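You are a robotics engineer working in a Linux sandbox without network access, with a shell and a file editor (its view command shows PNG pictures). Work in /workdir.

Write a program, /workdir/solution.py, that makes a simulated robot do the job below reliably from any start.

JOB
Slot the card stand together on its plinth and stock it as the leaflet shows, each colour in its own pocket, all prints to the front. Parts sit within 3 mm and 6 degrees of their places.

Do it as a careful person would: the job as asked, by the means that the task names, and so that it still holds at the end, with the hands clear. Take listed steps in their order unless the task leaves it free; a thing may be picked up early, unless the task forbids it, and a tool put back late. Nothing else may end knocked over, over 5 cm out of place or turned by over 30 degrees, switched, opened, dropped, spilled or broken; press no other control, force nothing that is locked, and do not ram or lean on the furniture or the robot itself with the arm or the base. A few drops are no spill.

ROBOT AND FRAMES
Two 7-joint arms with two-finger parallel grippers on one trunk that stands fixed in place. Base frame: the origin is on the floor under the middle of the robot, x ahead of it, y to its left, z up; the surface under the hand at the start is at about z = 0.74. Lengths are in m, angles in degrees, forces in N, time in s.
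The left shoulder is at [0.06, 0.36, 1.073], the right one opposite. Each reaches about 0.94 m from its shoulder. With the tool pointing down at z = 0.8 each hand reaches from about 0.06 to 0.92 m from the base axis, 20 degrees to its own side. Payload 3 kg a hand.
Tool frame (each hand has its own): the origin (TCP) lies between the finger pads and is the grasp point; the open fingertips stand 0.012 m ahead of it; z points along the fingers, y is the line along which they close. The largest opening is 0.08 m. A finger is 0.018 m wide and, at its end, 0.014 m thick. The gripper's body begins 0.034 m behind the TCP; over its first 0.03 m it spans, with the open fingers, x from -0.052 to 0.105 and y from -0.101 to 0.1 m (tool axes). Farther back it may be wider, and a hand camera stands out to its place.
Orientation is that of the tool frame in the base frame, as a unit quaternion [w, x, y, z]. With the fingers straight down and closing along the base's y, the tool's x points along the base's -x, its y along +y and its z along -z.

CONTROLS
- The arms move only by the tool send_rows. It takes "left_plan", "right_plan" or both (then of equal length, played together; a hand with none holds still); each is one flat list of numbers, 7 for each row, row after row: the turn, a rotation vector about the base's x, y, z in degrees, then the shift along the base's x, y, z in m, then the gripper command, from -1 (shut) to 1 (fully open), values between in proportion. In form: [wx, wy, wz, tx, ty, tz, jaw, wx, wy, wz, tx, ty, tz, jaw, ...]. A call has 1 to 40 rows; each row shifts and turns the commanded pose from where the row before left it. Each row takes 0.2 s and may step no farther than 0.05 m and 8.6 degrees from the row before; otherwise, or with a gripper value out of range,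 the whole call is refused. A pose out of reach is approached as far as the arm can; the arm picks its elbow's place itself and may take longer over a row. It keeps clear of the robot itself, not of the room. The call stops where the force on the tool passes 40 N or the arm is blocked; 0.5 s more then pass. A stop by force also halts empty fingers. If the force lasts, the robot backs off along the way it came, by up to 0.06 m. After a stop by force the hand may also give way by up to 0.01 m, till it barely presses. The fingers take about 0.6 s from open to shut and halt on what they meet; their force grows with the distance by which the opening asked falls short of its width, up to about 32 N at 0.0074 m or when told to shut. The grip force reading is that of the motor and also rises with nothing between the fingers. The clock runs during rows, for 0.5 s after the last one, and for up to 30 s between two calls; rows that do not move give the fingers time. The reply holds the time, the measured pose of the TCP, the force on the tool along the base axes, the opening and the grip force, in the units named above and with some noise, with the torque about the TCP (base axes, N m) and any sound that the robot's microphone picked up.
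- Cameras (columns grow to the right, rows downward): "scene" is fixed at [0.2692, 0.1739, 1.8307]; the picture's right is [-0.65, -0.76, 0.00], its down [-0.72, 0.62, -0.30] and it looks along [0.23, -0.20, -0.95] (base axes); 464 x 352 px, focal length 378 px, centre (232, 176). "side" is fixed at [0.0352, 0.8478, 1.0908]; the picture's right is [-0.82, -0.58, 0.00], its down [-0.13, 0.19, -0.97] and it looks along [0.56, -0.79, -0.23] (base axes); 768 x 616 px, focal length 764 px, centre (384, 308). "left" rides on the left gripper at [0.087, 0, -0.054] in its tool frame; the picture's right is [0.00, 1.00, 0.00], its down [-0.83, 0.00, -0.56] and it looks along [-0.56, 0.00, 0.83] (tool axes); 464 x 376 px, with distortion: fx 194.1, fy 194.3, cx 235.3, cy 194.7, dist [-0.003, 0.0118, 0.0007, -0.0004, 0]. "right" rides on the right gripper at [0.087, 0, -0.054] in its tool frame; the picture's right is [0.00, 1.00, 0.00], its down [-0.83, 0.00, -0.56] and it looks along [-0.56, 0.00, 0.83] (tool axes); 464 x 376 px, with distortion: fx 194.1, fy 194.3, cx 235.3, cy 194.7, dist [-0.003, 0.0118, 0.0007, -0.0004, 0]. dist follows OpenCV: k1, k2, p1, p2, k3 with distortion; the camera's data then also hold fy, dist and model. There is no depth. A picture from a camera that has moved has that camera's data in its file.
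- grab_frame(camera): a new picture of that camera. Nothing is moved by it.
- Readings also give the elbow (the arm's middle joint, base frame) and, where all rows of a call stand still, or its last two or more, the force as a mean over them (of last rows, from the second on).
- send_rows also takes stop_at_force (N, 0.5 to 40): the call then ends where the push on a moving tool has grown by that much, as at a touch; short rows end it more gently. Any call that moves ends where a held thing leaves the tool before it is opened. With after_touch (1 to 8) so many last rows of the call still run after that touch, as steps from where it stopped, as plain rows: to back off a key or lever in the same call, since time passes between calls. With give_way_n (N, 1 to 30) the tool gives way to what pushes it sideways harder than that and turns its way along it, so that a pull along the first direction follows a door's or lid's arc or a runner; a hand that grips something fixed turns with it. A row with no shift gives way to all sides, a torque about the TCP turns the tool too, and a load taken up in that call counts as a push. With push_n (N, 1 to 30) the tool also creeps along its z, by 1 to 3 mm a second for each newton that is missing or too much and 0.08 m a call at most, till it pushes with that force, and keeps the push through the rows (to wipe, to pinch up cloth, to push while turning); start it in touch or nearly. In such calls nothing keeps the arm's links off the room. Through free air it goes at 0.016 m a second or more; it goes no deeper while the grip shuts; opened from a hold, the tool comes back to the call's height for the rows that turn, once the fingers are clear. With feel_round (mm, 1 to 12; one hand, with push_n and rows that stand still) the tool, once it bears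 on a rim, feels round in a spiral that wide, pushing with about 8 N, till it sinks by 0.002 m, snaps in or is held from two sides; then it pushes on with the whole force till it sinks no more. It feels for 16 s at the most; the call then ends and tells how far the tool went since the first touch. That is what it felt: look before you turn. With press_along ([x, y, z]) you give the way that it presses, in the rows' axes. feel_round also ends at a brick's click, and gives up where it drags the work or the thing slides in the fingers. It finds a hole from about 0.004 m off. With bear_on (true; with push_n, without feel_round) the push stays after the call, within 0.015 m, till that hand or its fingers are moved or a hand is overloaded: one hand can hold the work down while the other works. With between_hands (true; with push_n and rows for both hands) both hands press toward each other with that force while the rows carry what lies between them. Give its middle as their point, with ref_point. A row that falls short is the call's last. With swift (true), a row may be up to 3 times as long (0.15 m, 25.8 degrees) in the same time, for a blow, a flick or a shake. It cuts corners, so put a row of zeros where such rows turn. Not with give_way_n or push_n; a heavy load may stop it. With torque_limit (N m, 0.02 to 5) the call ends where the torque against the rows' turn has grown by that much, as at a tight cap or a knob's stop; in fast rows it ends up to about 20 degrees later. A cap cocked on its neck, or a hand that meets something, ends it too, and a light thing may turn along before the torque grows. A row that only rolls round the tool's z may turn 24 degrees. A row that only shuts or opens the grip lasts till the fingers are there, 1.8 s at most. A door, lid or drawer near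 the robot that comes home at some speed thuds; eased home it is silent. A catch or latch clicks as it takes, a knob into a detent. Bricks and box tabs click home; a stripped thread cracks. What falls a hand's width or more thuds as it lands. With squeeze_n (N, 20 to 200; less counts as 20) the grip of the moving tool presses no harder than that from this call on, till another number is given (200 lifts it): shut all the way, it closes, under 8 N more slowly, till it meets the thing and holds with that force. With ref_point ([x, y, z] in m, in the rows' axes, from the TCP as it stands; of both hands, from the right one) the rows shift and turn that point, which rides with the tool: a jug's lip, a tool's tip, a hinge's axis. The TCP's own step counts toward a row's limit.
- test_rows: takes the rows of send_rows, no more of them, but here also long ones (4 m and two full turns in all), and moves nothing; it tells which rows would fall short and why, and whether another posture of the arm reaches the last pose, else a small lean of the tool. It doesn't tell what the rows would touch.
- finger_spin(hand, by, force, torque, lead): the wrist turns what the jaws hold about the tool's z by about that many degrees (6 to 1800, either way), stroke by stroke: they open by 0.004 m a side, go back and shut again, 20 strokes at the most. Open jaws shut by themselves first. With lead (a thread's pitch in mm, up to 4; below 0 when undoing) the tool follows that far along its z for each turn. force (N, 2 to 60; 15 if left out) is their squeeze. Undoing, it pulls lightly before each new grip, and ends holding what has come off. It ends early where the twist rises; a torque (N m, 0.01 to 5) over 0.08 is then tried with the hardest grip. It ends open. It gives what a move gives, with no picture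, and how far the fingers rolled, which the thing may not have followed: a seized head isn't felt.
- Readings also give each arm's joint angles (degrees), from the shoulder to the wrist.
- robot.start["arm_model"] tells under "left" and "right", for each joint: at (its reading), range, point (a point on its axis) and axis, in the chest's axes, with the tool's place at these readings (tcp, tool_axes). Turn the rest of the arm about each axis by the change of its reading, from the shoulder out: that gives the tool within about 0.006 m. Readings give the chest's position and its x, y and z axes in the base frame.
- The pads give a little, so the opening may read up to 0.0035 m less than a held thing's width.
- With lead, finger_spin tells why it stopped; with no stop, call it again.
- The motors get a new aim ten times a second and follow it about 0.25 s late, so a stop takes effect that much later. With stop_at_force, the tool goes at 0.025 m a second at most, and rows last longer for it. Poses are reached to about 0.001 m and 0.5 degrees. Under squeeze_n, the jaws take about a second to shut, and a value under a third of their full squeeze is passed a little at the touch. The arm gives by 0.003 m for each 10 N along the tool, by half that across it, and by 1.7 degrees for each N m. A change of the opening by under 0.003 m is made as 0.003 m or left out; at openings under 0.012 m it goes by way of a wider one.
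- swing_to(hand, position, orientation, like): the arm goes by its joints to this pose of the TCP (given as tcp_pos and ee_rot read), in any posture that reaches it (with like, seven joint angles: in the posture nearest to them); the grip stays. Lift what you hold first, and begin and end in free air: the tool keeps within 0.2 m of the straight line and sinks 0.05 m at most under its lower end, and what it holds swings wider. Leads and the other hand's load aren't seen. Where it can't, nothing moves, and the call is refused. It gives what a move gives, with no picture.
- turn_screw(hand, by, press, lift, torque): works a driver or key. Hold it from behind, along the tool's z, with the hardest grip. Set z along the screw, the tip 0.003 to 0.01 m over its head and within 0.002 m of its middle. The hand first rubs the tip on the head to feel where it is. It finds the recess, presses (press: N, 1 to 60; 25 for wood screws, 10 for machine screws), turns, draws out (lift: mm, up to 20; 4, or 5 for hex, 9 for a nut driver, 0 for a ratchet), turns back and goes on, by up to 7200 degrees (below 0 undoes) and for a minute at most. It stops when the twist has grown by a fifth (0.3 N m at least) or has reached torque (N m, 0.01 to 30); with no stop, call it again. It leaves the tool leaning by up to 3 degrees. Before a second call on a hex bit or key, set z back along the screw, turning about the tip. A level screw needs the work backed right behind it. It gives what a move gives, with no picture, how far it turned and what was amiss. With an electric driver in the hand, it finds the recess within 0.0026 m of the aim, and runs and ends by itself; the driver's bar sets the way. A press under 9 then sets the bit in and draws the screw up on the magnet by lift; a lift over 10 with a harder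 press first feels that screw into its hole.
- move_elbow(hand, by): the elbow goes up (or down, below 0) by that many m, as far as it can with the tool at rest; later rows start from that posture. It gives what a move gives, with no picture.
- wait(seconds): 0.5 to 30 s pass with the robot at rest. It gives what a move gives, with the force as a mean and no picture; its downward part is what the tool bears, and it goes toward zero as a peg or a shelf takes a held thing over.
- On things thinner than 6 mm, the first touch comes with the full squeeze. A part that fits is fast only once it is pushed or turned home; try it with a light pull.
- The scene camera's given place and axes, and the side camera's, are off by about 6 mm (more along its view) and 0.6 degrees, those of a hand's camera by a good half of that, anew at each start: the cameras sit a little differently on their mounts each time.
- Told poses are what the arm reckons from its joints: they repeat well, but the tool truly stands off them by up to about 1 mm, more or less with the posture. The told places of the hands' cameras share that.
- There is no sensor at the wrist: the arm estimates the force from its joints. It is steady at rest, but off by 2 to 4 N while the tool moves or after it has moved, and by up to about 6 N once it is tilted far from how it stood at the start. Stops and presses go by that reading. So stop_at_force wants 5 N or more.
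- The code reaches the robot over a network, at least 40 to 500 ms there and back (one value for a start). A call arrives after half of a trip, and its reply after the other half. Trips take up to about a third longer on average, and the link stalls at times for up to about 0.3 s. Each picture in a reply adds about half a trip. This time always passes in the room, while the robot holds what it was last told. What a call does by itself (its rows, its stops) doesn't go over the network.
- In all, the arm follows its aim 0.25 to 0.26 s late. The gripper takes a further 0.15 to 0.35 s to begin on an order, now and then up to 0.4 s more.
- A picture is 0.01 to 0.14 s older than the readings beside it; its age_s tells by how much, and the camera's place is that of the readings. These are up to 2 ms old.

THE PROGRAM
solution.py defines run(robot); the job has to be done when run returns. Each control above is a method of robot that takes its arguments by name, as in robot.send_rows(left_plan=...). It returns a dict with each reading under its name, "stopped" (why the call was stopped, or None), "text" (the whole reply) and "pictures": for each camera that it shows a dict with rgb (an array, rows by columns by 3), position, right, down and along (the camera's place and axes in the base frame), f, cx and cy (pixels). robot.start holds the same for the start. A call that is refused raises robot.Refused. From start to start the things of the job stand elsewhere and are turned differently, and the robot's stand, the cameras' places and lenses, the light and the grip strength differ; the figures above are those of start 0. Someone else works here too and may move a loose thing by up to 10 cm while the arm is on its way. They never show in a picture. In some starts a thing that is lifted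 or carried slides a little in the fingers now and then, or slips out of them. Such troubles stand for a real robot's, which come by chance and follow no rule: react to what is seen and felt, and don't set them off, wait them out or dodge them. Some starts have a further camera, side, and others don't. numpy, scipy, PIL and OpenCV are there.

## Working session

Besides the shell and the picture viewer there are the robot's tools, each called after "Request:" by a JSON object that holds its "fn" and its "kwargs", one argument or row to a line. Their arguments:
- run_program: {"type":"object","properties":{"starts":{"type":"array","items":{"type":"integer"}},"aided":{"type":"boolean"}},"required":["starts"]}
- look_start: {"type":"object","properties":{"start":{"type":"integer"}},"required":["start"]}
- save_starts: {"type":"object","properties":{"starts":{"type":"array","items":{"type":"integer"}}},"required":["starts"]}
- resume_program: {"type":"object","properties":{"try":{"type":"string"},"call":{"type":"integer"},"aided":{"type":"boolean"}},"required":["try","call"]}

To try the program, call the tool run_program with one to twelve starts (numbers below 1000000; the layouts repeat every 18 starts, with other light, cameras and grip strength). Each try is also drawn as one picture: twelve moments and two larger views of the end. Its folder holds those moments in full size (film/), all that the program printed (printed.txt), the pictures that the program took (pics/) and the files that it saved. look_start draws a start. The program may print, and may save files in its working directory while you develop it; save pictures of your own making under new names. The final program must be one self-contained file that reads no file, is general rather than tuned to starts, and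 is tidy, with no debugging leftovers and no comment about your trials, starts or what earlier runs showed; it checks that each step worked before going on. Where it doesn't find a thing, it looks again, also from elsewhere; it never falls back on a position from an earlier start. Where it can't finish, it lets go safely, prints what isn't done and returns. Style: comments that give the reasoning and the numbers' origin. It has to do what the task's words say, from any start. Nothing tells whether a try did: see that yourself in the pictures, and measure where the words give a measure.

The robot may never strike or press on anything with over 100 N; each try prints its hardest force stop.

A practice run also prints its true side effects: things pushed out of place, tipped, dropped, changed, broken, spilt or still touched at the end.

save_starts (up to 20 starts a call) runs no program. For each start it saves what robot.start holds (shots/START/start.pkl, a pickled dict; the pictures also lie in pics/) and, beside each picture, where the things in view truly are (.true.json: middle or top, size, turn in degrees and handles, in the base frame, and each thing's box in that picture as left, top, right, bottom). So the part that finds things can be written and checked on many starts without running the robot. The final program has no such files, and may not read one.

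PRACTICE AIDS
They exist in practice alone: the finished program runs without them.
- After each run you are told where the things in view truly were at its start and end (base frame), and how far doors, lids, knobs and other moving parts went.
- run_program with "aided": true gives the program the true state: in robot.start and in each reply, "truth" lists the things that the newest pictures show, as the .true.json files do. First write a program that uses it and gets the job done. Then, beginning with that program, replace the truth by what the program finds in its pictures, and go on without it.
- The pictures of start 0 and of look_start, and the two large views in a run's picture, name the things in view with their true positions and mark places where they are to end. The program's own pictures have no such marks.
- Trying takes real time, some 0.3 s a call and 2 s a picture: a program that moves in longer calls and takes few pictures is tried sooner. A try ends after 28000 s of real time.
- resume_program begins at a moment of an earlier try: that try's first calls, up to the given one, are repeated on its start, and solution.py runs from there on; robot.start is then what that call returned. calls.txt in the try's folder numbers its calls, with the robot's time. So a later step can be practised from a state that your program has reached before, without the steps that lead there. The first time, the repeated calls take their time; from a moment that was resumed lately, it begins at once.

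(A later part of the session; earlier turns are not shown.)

View /workdir/v/a.png

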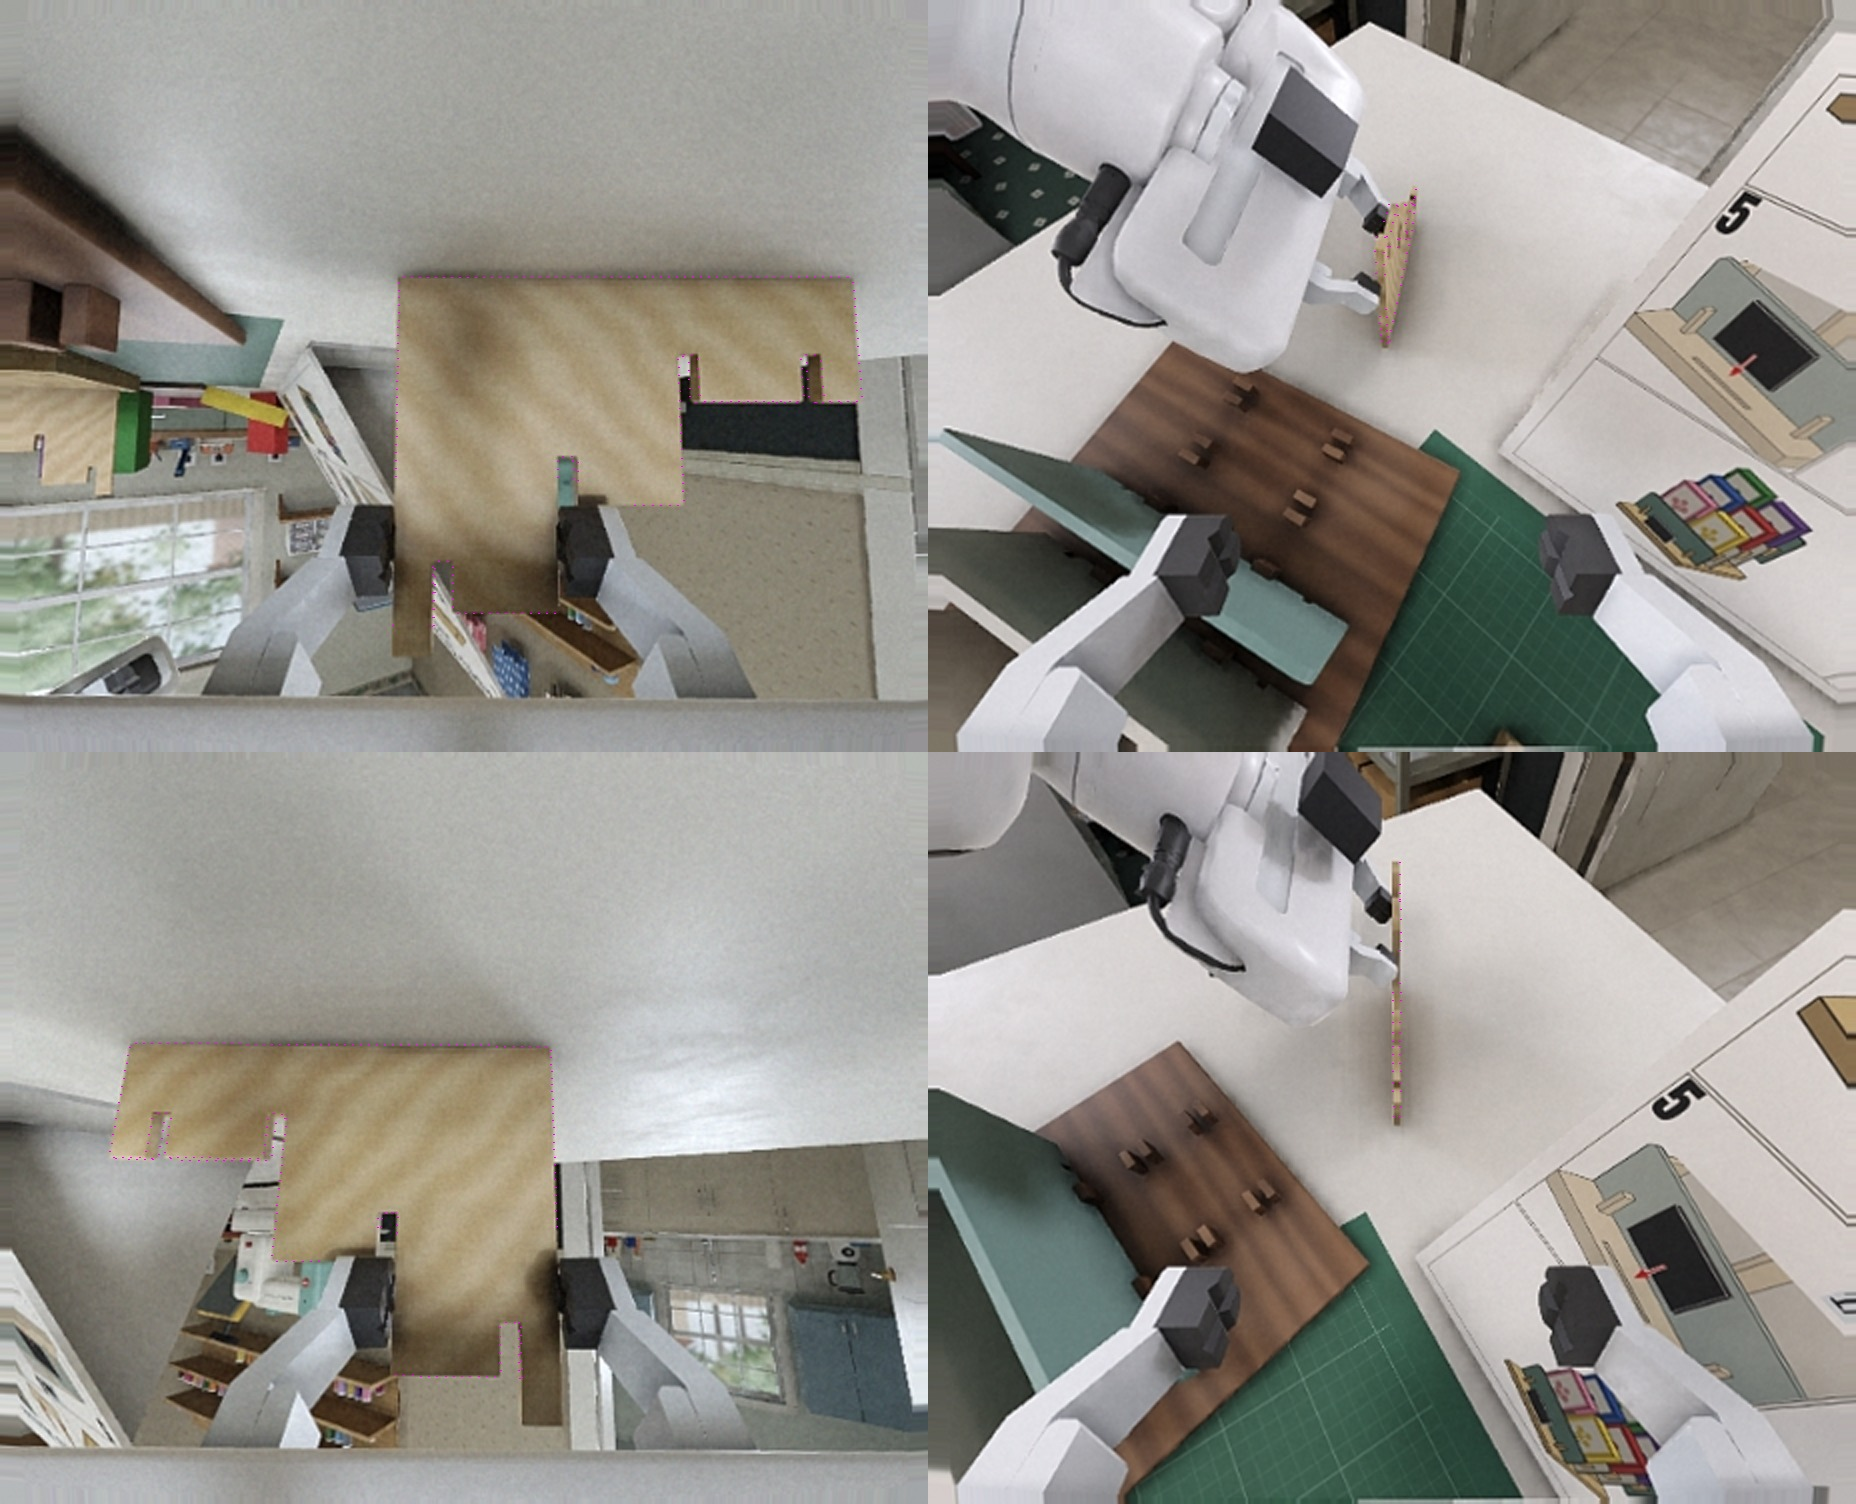

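```bash
cd /workdir && ls && wc -l src/*.py && cat x9.py
```

```text
__pycache__
b0_flat.txt
b1_flat.txt
bench.py
build.py
cal0.pkl
cal1.pkl
chk.py
core0.py
data
det.sh
dev.py
devlib.py
e1.py
e10.py
e11.py
e12.py
e13.py
e14.py
e15.py
e16.py
e17.py
e18.py
e19.py
e2.py
e20.py
e21.py
e22.py
e23.py
e3.py
e4.py
e5.py
e6.py
e7.py
e8.py
e9.py
ed.py
faces.pkl
ins.sh
lg.sh
lib.py
libdev.py
log0.pkl
log1.pkl
m1.py
m2.py
meas.py
off.py
offd.py
par.sh
pics
resume.json
rs.py
runs
sh.sh
shots
sizes.py
sl.sh
slips.py
smoke.py
solution.py
src
src_bak1
src_bak2
src_bak3
src_bak4
src_bak5
src_bak6
src_bak7
src_bak8
src_bak9
start0
t.py
t10.py
t11.py
t12.py
t13.py
t14.py
t15.py
t16.py
t17.py
t18.py
t19.py
t2.py
t20.py
t21.py
t22.py
t23.py
t24.py
t25.py
t26.py
t27.py
t28.py
t3.py
t30.py
t31.py
t32.py
t33.py
t34.py
t35.py
t36.py
t37.py
t38.py
t39.py
t4.py
t40.py
t41.py
t42.py
t43.py
t44.py
t45.py
t46.py
t5.py
t6.py
t69.py
t7.py
t8.py
t85.py
t87.py
t9.py
t90.py
t91.py
t92.py
t93.py
t94.py
t_det.py
tools.py
tpost.py
tr.sh
ttab.py
v
vend.py
vm.py
vo.py
vs.py
vv.py
x1.py
x2.py
x3.py
x4.py
x5.py
x6.py
x7.py
x8.py
x9.py
x_collect.py
    82 src/a_head.py
   125 src/b_parts.py
   138 src/c_body.py
   234 src/d_sight.py
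   462 src/e_find.py
   102 src/f_arm.py
   244 src/g_cell.py
    75 src/h_plan.py
   265 src/i_watch.py
   768 src/j_job.py
  2495 total
import json,glob
def topple(J,t,arm,place,yaw):
    S=J.scene; V=J.inspect(t,arm); m=[m for m in J.moves(arm,t,t.T,[raised(t.T,100)],J.obstacles(t))][0]
    J.pick(t,m,V)
    ax='y' if t.shape is CHEEK else 'x'
    best=None
    for a in (30,-30):
      for y in (yaw,yaw+180):
        G=pose([*place,TABLE+.003])@turn('z',y)@resting(t.shape,turn(ax,a))[0]
        r=arm.model.solve(G@inv(t.local))[1][0]
        if best is None or r>best[0]: best=(r,G)
    G=best[1]; T=G@inv(t.local)
    J.travel(arm,raised(T,40),T); arm.line(T); arm.jaws(60); t.attach(None); arm.line(back(arm.aim,70)); J.search(t)
_lg=Hands.let_go
def lg(s,t,m,base):
    if m.grasp.pinch:
        V=[s.shoot(a) for a in s.arms]; b=t.local; sh=s.share(t,V,spread(3,4)); sh=s.share(t,V,spread(3,4)); note('BEFORE RELEASE',sh,mm(inv(b)@t.local),'up',t.T[2,:3]/DEG,'low',(put(t.T,t.shape.corners)[:,2].min()-TABLE)*1e3); save_ov('rel',V,[t],s.scene.known()); t.local=b
    _lg(s,t,m,base)
Hands.let_go=lg
def run(robot):
    f='/workdir/runs/038_start85/s0167_adv_cheek2.pkl'
    rb=Rb(robot); J,_=unsnap(f,rb); J.readings.update(robot.start); S=J.scene; J.setbacks=[]
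    J0,V0=unsnap(glob.glob(os.path.dirname(f)+'/s*_survey.pkl')[0]); J0.scene.find_table(V0); S.table=J0.scene.table; Rb.n=167
    for a in J.arms: a.aim=a.tool
    t=S.cheeks[1]; seat=J.cur; fm=J.first_move
    def up(thing,goals,*wo):
        if thing.T[2,2]>.5 or thing.parent: return fm(thing,goals,*wo)
        return J.route(thing,thing.T,goals,J.obstacles(thing,*wo),1)[1] or fm(thing,goals,*wo)
    def direct(thing,goals,*wo):
        if thing.T[2,2]>.5 or thing.parent: return fm(thing,goals,*wo)
        ob=J.obstacles(thing,*wo); m=J.route(thing,thing.T,goals,ob,0)[1]
        if m: return m
        for m in J.options(thing,thing.T,J.rest_poses(thing,[turn('y',90),turn('y',-90)]),ob)[:40]:
            if J.route(thing,m.goal,goals,ob,0)[1]: return m
        return fm(thing,goals,*wo)
    try:
        J.search(t)
        for k,(mode,place,yaw) in enumerate([(up,(.35,.09),0),(direct,(.665,.14),0),(up,(.665,.14),20),(direct,(.35,.09),0),(up,(.665,.14),-20),(direct,(.665,.14),-20)]):
            note('TRIAL',k,mode.__name__); J.first_move=fm; topple(J,t,J.left,place,yaw); J.first_move=mode; J.install(t,seat); note('INSTALLED')
    except Exception as e: note(traceback.format_exc()); print('EXC',repr(e)[:100])
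    J.__dict__.pop('first_move',0)
    J.stand_clear()
_snap=snap
def snap(J,*a):
    fm=J.__dict__.pop('first_move',None); _snap(J,*a)
    if fm: J.first_move=fm
```

```bash
cd /workdir && cat src/a_head.py src/b_parts.py src/c_body.py
```

```text
"""Slots the card stand together on its plinth and stocks it as its leaflet shows."""
import collections
import contextlib
import copy
import functools
import itertools

import cv2
import numpy as np
from scipy.spatial.transform import Rotation

MM = 0.001
DEG = np.pi / 180
TABLE = 0.74  # height of the table top, from the task
HANDS = ("left", "right")


# ---------------------------------------------------------------- poses (4 x 4 matrices)

def pose(place=(0, 0, 0), axes=None):
    out = np.eye(4)
    out[:3, 3] = place
    if axes is not None:
        out[:3, :3] = axes
    return out


def shift(x=0.0, y=0.0, z=0.0):
    """A shift, in mm."""
    return pose(np.array([x, y, z]) * MM)


def turn(axis, degrees):
    return pose(axes=Rotation.from_euler(axis, degrees, degrees=True).as_matrix())


def inv(T):
    return np.linalg.inv(T)


def put(T, points):
    return np.asarray(points) @ T[:3, :3].T + T[:3, 3]


def from_twist(v):
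    """The pose of a shift (m) and a rotation vector (rad); also for a stack of them."""
    v = np.asarray(v, float)
    out = np.zeros(v.shape[:-1] + (4, 4))
    out[..., :3, :3] = Rotation.from_rotvec(v[..., 3:].reshape(-1, 3)).as_matrix().reshape(v.shape[:-1] + (3, 3))
    out[..., :3, 3] = v[..., :3]
    out[..., 3, 3] = 1
    return out


def to_twist(T):
    return np.r_[T[:3, 3], Rotation.from_matrix(T[:3, :3]).as_rotvec()]


def apart(A, B):
    """Distance (mm) and angle (degrees) between two poses."""
    v = to_twist(inv(A) @ B)
    return np.linalg.norm(v[:3]) / MM, np.linalg.norm(v[3:]) / DEG


def between(A, B, share):
    return A @ from_twist(to_twist(inv(A) @ B) * share)


def heading(T):
    """Direction of the x axis, seen from above, in degrees."""
    return np.arctan2(T[1, 0], T[0, 0]) / DEG


def raised(T, mm):
    return shift(z=mm) @ T


def boxes_mm(rows):
    """Boxes as (n, axis, low/high) in m, from rows [x0, x1, y0, y1, z0, z1] in mm."""
    return np.array(rows, float).reshape(-1, 3, 2) * MM


# ---------------------------------------------------------------- the parts
# Sizes are in mm, measured in close-ups of the hand cameras. In a part's own frame x points
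# to the right, y to the rear and z up, as it is to stand in the finished stand.

class Shape:
    """A solid of boxes less cut-outs. `edges` holds, for each sharp edge, its two ends and
    the outward normals of the two faces that meet there."""

    def __init__(self, solid, cut=()):
        solid, cut = boxes_mm(solid), boxes_mm(cut)
        lines = [np.unique(np.round(np.r_[solid[:, a].ravel(), cut[:, a].ravel()], 8))
                 for a in range(3)]
        middles = np.stack(np.meshgrid(*[(g[1:] + g[:-1]) / 2 for g in lines], indexing="ij"), -1)

        def inside(boxes):
            m = middles[..., None, :]
            return ((m > boxes[:, :, 0]) & (m < boxes[:, :, 1])).all(-1).any(-1)

        full = inside(solid) & ~inside(cut)
        self.hull = solid
        self.boxes = self._merge(full, lines)
        self.edges = self._sharp_edges(full, lines)
        self.low, self.high = solid[:, :, 0].min(0), solid[:, :, 1].max(0)
        self.middle = (self.low + self.high) / 2
        self.corners = self.edges[:, :2].reshape(-1, 3)

    def skin(self, pitch):
        """Points about `pitch` mm apart all over the surface, and their normals times their areas."""
        points, normals = [], []
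        for box in self.boxes:
            size = box[:, 1] - box[:, 0]
            counts = np.ceil(size / (pitch * MM)).astype(int)
            for a, side in np.ndindex(3, 2):
                ticks = [box[i, 0] + (np.arange(n) + 0.5) * size[i] / n for i, n in enumerate(counts)]
                ticks[a] = box[a, side]
                face = np.stack(np.meshgrid(*ticks), -1).reshape(-1, 3)
                points.append(face)
                normals.append(np.tile(np.eye(3)[a] * (2 * side - 1) * size.prod() / size[a] / len(face),
                                       (len(face), 1)))
        points, normals = np.concatenate(points), np.concatenate(normals)
        bare = Solids([(self.boxes, np.eye(4))]).to_points(points + np.sign(normals) * 0.2 * MM).min(1) > 0
        return points[bare], normals[bare]

    @staticmethod
    def _merge(full, lines):
        boxes, left = [], full.copy()
        for first in np.argwhere(full):
            if left[tuple(first)]:
                end = first + 1
                for a in range(3):
                    while end[a] < full.shape[a]:
                        end[a] += 1
                        if not full[tuple(map(slice, first, end))].all():
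                            end[a] -= 1
                            break
                left[tuple(map(slice, first, end))] = False
                boxes.append([[lines[a][first[a]], lines[a][end[a]]] for a in range(3)])
        return np.array(boxes)

    @staticmethod
    def _sharp_edges(full, lines):
        # A grid line is an outer edge where just one of the four cells round it is solid.
        padded, edges = np.pad(full, 1), []
        for a in range(3):
            b, c = (a + 1) % 3, (a + 2) % 3
            cells = padded.transpose(a, b, c)
            for j, k in np.ndindex(len(lines[b]), len(lines[c])):
                last = None
                for i in range(len(lines[a]) - 1):
                    four = cells[i + 1, j:j + 2, k:k + 2]
                    normals = tuple(1 - 2 * np.argwhere(four)[0]) if four.sum() == 1 else None
                    if normals and normals == last:
                        edges[-1][1, a] = lines[a][i + 1]
                    elif normals:
                        edge = np.zeros((4, 3))
                        edge[:2, a] = lines[a][i:i + 2]
                        edge[:2, b], edge[:2, c] = lines[b][j], lines[c][k]
                        edge[2, b], edge[3, c] = normals
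                        edges.append(edge)
                    last = normals
        return np.array(edges)


CHEEK_X, CHEEK_Y = 70, 11  # middle of a long slot in the plinth
SIGN_Y = -74               # middle of the short slot
SLOT, SLOT_DEPTH = 2.9, 11  # half the width of every slot and notch; the parts are 5 mm thick
NOTCH_Y = (-54, -18, 18, 54)              # a cheek's notches, front to rear
NOTCH_FLOOR = (23.3, 23.3, 53.3, 83.3)
STEP_TOP = (37.3, 37.3, 67.3, 97.3, 109.3)  # front post, three steps, rear post
BOARD_HEIGHT = (58, 88, 88, 99.1)
BOARD_NOTCH = 10


def board_shape(height):
    shape = Shape([[-98, 98, -2.5, 2.5, 0, height]],
                  [[x - SLOT, x + SLOT, -2.5, 2.5, 0, BOARD_NOTCH] for x in (-CHEEK_X, CHEEK_X)])
    # The top corners are rounded over 6 mm, so no edge runs into them.
    ends = shape.edges[:, :2]
    corner = (abs(ends[..., 0]) > 97 * MM) & (ends[..., 2] > (height - 1) * MM)
    along = np.sign(ends[:, ::-1] - ends)
    ends += along * corner[..., None] * 6 * MM
    shape.edges = shape.edges[~(corner.all(1) & (along[:, 0, 1] != 0))]
    return shape


PLINTH = Shape([[-100, 100, -89, 89, -16, 0]],
               [[x - SLOT, x + SLOT, CHEEK_Y - 68.4, CHEEK_Y + 68.4, -SLOT_DEPTH, 0]
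                for x in (-CHEEK_X, CHEEK_X)]
               + [[-35.4, 35.4, SIGN_Y - SLOT, SIGN_Y + SLOT, -SLOT_DEPTH, 0]])
CHEEK = Shape([[-2.5, 2.5, a, b, 0, top]
               for a, b, top in zip((-68,) + NOTCH_Y, NOTCH_Y + (68,), STEP_TOP)],
              [[-2.5, 2.5, y - SLOT, y + SLOT, floor, 110] for y, floor in zip(NOTCH_Y, NOTCH_FLOOR)])
BOARDS = [board_shape(height) for height in BOARD_HEIGHT]
SIGN = Shape([[-35, 35, -2.5, 2.5, 0, 44]])
SHELF = Shape([[-90.5, 90.5, -14.7, 14.7, 0, 5], [-2.5, 2.5, -14.7, 14.7, 0, 60],
               [-90.5, -85.5, -14.7, 14.7, 0, 30], [85.5, 90.5, -14.7, 14.7, 0, 30]])
PACK = Shape([[-38, 38, -12, 12, -50, 50]])  # the print is on the face y = -12
RACK = Shape([[-118, 118, -158, 158, 0, 8]])  # holds the flat parts upright between low posts
RACK_POSTS = boxes_mm([[-47, 47, -142, 142, 8, 22]])  # the field that those stand in
TRAY = Shape([[-120, 120, -162.5, 162.5, 0, 8]])
# The leaflet's face is y = 0 and leans back by 30 degrees; the box takes in its prop as well.
LEAFLET = Shape([[-211, 211, 0, 90, 0, 300]])
MAP_CELLS = [(x, z) for z in (35, 49, 63) for x in (85, 118)]  # front left ... rear right


# ---------------------------------------------------------------- the robot's body

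DOWN = turn("y", 180)  # fingers down, camera toward the robot
# The hand camera in the tool frame, from the task.
CAMERA = pose([0.087, 0, -0.054], np.c_[[0, 1, 0], [-0.8278, 0, -0.5611], [-0.5611, 0, 0.8278]])
# The gripper in the tool frame: spans from the task, split into the palm with its chamfer,
# the flange, the camera and the camera's rod.
PALM = boxes_mm([[-44, 26, -101, 101, -46, -34], [-52, 32, -101, 101, -112, -42],
                 [-65, 65, -70, 70, -160, -112], [72, 106, -20, 20, -86, -41],
                 [30, 75, -9, 9, -112, -64]])


def finger_boxes(gap):
    """Both fingers at an opening in mm: 18 x 14 mm at the tip, 26 mm thick at the root."""
    g = gap / 2
    one = [[-9, 9, g, g + 14, -8, 12], [-10, 10, g, g + 21, -18, -8], [-11, 11, g + 1, g + 27, -40, -18]]
    return boxes_mm(one + [[a, b, -d, -c, e, f] for a, b, c, d, e, f in one])


class Solids:
    """Oriented boxes in the base frame: middles, axes (columns) and half sizes."""

    def __init__(self, bodies):
        self.middle = np.concatenate([put(T, B.mean(2)) for B, T in bodies])
        self.axes = np.concatenate([np.tile(T[:3, :3], (len(B), 1, 1)) for B, T in bodies])
        self.half = np.concatenate([(B[:, :, 1] - B[:, :, 0]) / 2 for B, _ in bodies])

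    @property
    def corners(self):
        signs = np.array(list(np.ndindex(2, 2, 2))) * 2 - 1
        return self.middle[:, None] + np.einsum("mij,mkj->mki", self.axes, signs * self.half[:, None])

    def to_points(self, points):
        """Distance from points (..., 3) to each box."""
        local = np.einsum("...mi,mij->...mj", points[..., None, :] - self.middle, self.axes)
        return np.linalg.norm(np.maximum(abs(local) - self.half, 0), axis=-1)

    def clearance(self, boxes, poses, far=0.04):
        """For each pose, how far `boxes` stay from these (separating axes; `far` at most)."""
        poses = np.asarray(poses).reshape(-1, 4, 4)
        middles = np.einsum("nij,bj->nbi", poses[:, :3, :3], boxes.mean(2)) + poses[:, None, :3, 3]
        half = (boxes[:, :, 1] - boxes[:, :, 0]) / 2
        n, b, m = np.nonzero(self.to_points(middles) - np.linalg.norm(half, axis=1)[:, None] < far)
        own, other = poses[n, :3, :3].transpose(0, 2, 1), self.axes[m].transpose(0, 2, 1)
        crossed = np.cross(own[:, :, None], other[:, None]).reshape(-1, 9, 3)
        length = np.linalg.norm(crossed, axis=2, keepdims=True)
        lines = np.concatenate([own, other, np.where(length > 1e-4, crossed / (length + 1e-12), own[:, :1])], 1)
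        gap = (abs(lines @ (middles[n, b] - self.middle[m])[..., None])
               - abs(lines @ poses[n, :3, :3]) @ half[b, :, None]
               - abs(lines @ self.axes[m]) @ self.half[m, :, None])
        out = np.full(len(poses), far)
        np.minimum.at(out, n, gap.max((1, 2)))
        return out

    def hide(self, points, eye):
        """Which of the points a box hides from the eye."""
        start = np.einsum("nmi,mij->nmj", points[:, None] - self.middle, self.axes)
        ray = np.einsum("mi,mij->mj", eye - self.middle, self.axes) - start
        ray[abs(ray) < 1e-9] = 1e-9
        a, b = (-self.half - start) / ray, (self.half - start) / ray
        enter, leave = np.minimum(a, b).max(2), np.maximum(a, b).min(2)
        return ((enter < leave) & (leave > 0) & (enter < 1)).any(1)


class Kinematics:
    """One arm after robot.start["arm_model"], for stacks of postures (joint angles in rad)."""

    # Balls that cover the links, as (from joint, to joint, share of the way, bulge, radius).
    # The forearm meets the wrist from the side, and so bulges along the sixth joint's axis.
    BALLS = ([(1, 2, s, 0, 0.075) for s in (0, 0.5, 0.75, 1)] + [(3, 3, 0, 0, 0.085)]
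             + [(3, 5, s, 0, 0.08) for s in (0.25, 0.45, 0.65, 0.85, 1)]
             + [(3, 5, 0.75, 0.065, 0.06), (3, 5, 1, 0.085, 0.062)])

    def __init__(self, model, chest):
        self.at = np.array(model["at"]) * DEG
        self.low, self.high = np.array(model["range"]).T * DEG
        self.points = put(chest, model["point"])
        axes = np.array(model["axis"]) @ chest[:3, :3].T
        self.axes = axes / np.linalg.norm(axes, axis=1, keepdims=True)
        self.home = chest @ pose(model["tcp"], Rotation.from_matrix(np.array(model["tool_axes"]).T).as_matrix())
        self.cross = np.cross(np.eye(3)[None], self.axes[:, None])
        self.side = np.sign(self.points[0, 1])  # 1 for the left arm, -1 for the right

    def chain(self, q):
        """Tool poses, and each joint's point and axis."""
        q = np.atleast_2d(q) - self.at
        R, p = np.tile(np.eye(3), (len(q), 1, 1)), np.zeros((len(q), 3))
        points, axes = [], []
        for j, K in enumerate(self.cross):
            points.append(R @ self.points[j] + p)
            axes.append(R @ self.axes[j])
            angle = q[:, j, None, None]
            R = R @ (np.eye(3) + np.sin(angle) * K + (1 - np.cos(angle)) * (K @ K))
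            p = points[-1] - R @ self.points[j]
        tool = np.tile(np.eye(4), (len(q), 1, 1))
        tool[:, :3, :3], tool[:, :3, 3] = R @ self.home[:3, :3], R @ self.home[:3, 3] + p
        return tool, np.stack(points, 1), np.stack(axes, 1)

    def balls(self, q):
        """Middles (n, balls, 3) and radii of the links, from the upper arm to the flange."""
        tool, points, axes = self.chain(q)
        middles = [points[:, a] + (points[:, b] - points[:, a]) * share - self.side * bulge * axes[:, 5]
                   for a, b, share, bulge, _ in self.BALLS]
        middles += [tool[:, :3, 3] - tool[:, :3, 2] * back for back in (0.17, 0.225)]
        return np.stack(middles, 1), np.array([ball[-1] for ball in self.BALLS] + [0.06, 0.065])

    def solve(self, poses, seed=None):
        """Postures for tool poses, and the room (degrees) each leaves to its joint limits,
        which is below 0 where the pose is out of reach. Without a seed the elbow is up."""
        poses = np.asarray(poses).reshape(-1, 4, 4)
        if seed is None:
            q = np.tile(np.array([0, 15, 0, 120, 0, 45, 0]) * DEG, (len(poses), 1))
            wrist = poses[:, :3, 3] - 0.15 * poses[:, :3, 2] - self.points[0]
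            q[:, 0] = -self.side * np.arctan2(wrist[:, 1], wrist[:, 0])
            twist = self.chain(q)[0][:, :3, :3].transpose(0, 2, 1) @ poses[:, :3, :3]
            roll = -self.side * np.arctan2(twist[:, 1, 0] - twist[:, 0, 1], twist[:, 0, 0] + twist[:, 1, 1])
            centre = (self.low[6] + self.high[6]) / 2
            q[:, 6] = (roll - centre + np.pi) % (2 * np.pi) + centre - np.pi
        else:
            q = np.broadcast_to(seed, (len(poses), 7)).copy()
        for step in range(24):
            tool, points, axes = self.chain(q)
            error = np.c_[poses[:, :3, 3] - tool[:, :3, 3], 0.3 * Rotation.from_matrix(
                poses[:, :3, :3] @ tool[:, :3, :3].transpose(0, 2, 1)).as_rotvec()]
            J = np.concatenate([np.cross(axes, tool[:, None, :3, 3] - points), 0.3 * axes], 2)
            back = J @ np.linalg.inv(J.transpose(0, 2, 1) @ J + 2e-4 * np.eye(6))
            # The spare freedom keeps the elbow up and the joints 25 degrees off their limits.
            wish = np.maximum(self.low + 25 * DEG - q, 0) + np.minimum(self.high - 25 * DEG - q, 0)
            wish[:, 2] -= 0.25 * q[:, 2]
            wish *= step < 18 and seed is None
            move = (back @ (error - np.einsum("nj,njk->nk", wish, J))[..., None])[..., 0] + wish
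            move *= np.minimum(1, 0.4 / (abs(move).max(1, keepdims=True) + 1e-9))
            q = np.clip(q + move, self.low, self.high)
        room = np.minimum(q - self.low, self.high - q)
        room[:, 3] = np.minimum(room[:, 3], q[:, 3] - 30 * DEG)  # at 27 degrees the arm is stretched
        return q, np.where(np.linalg.norm(error, axis=1) < MM, room.min(1) / DEG, -1)
```

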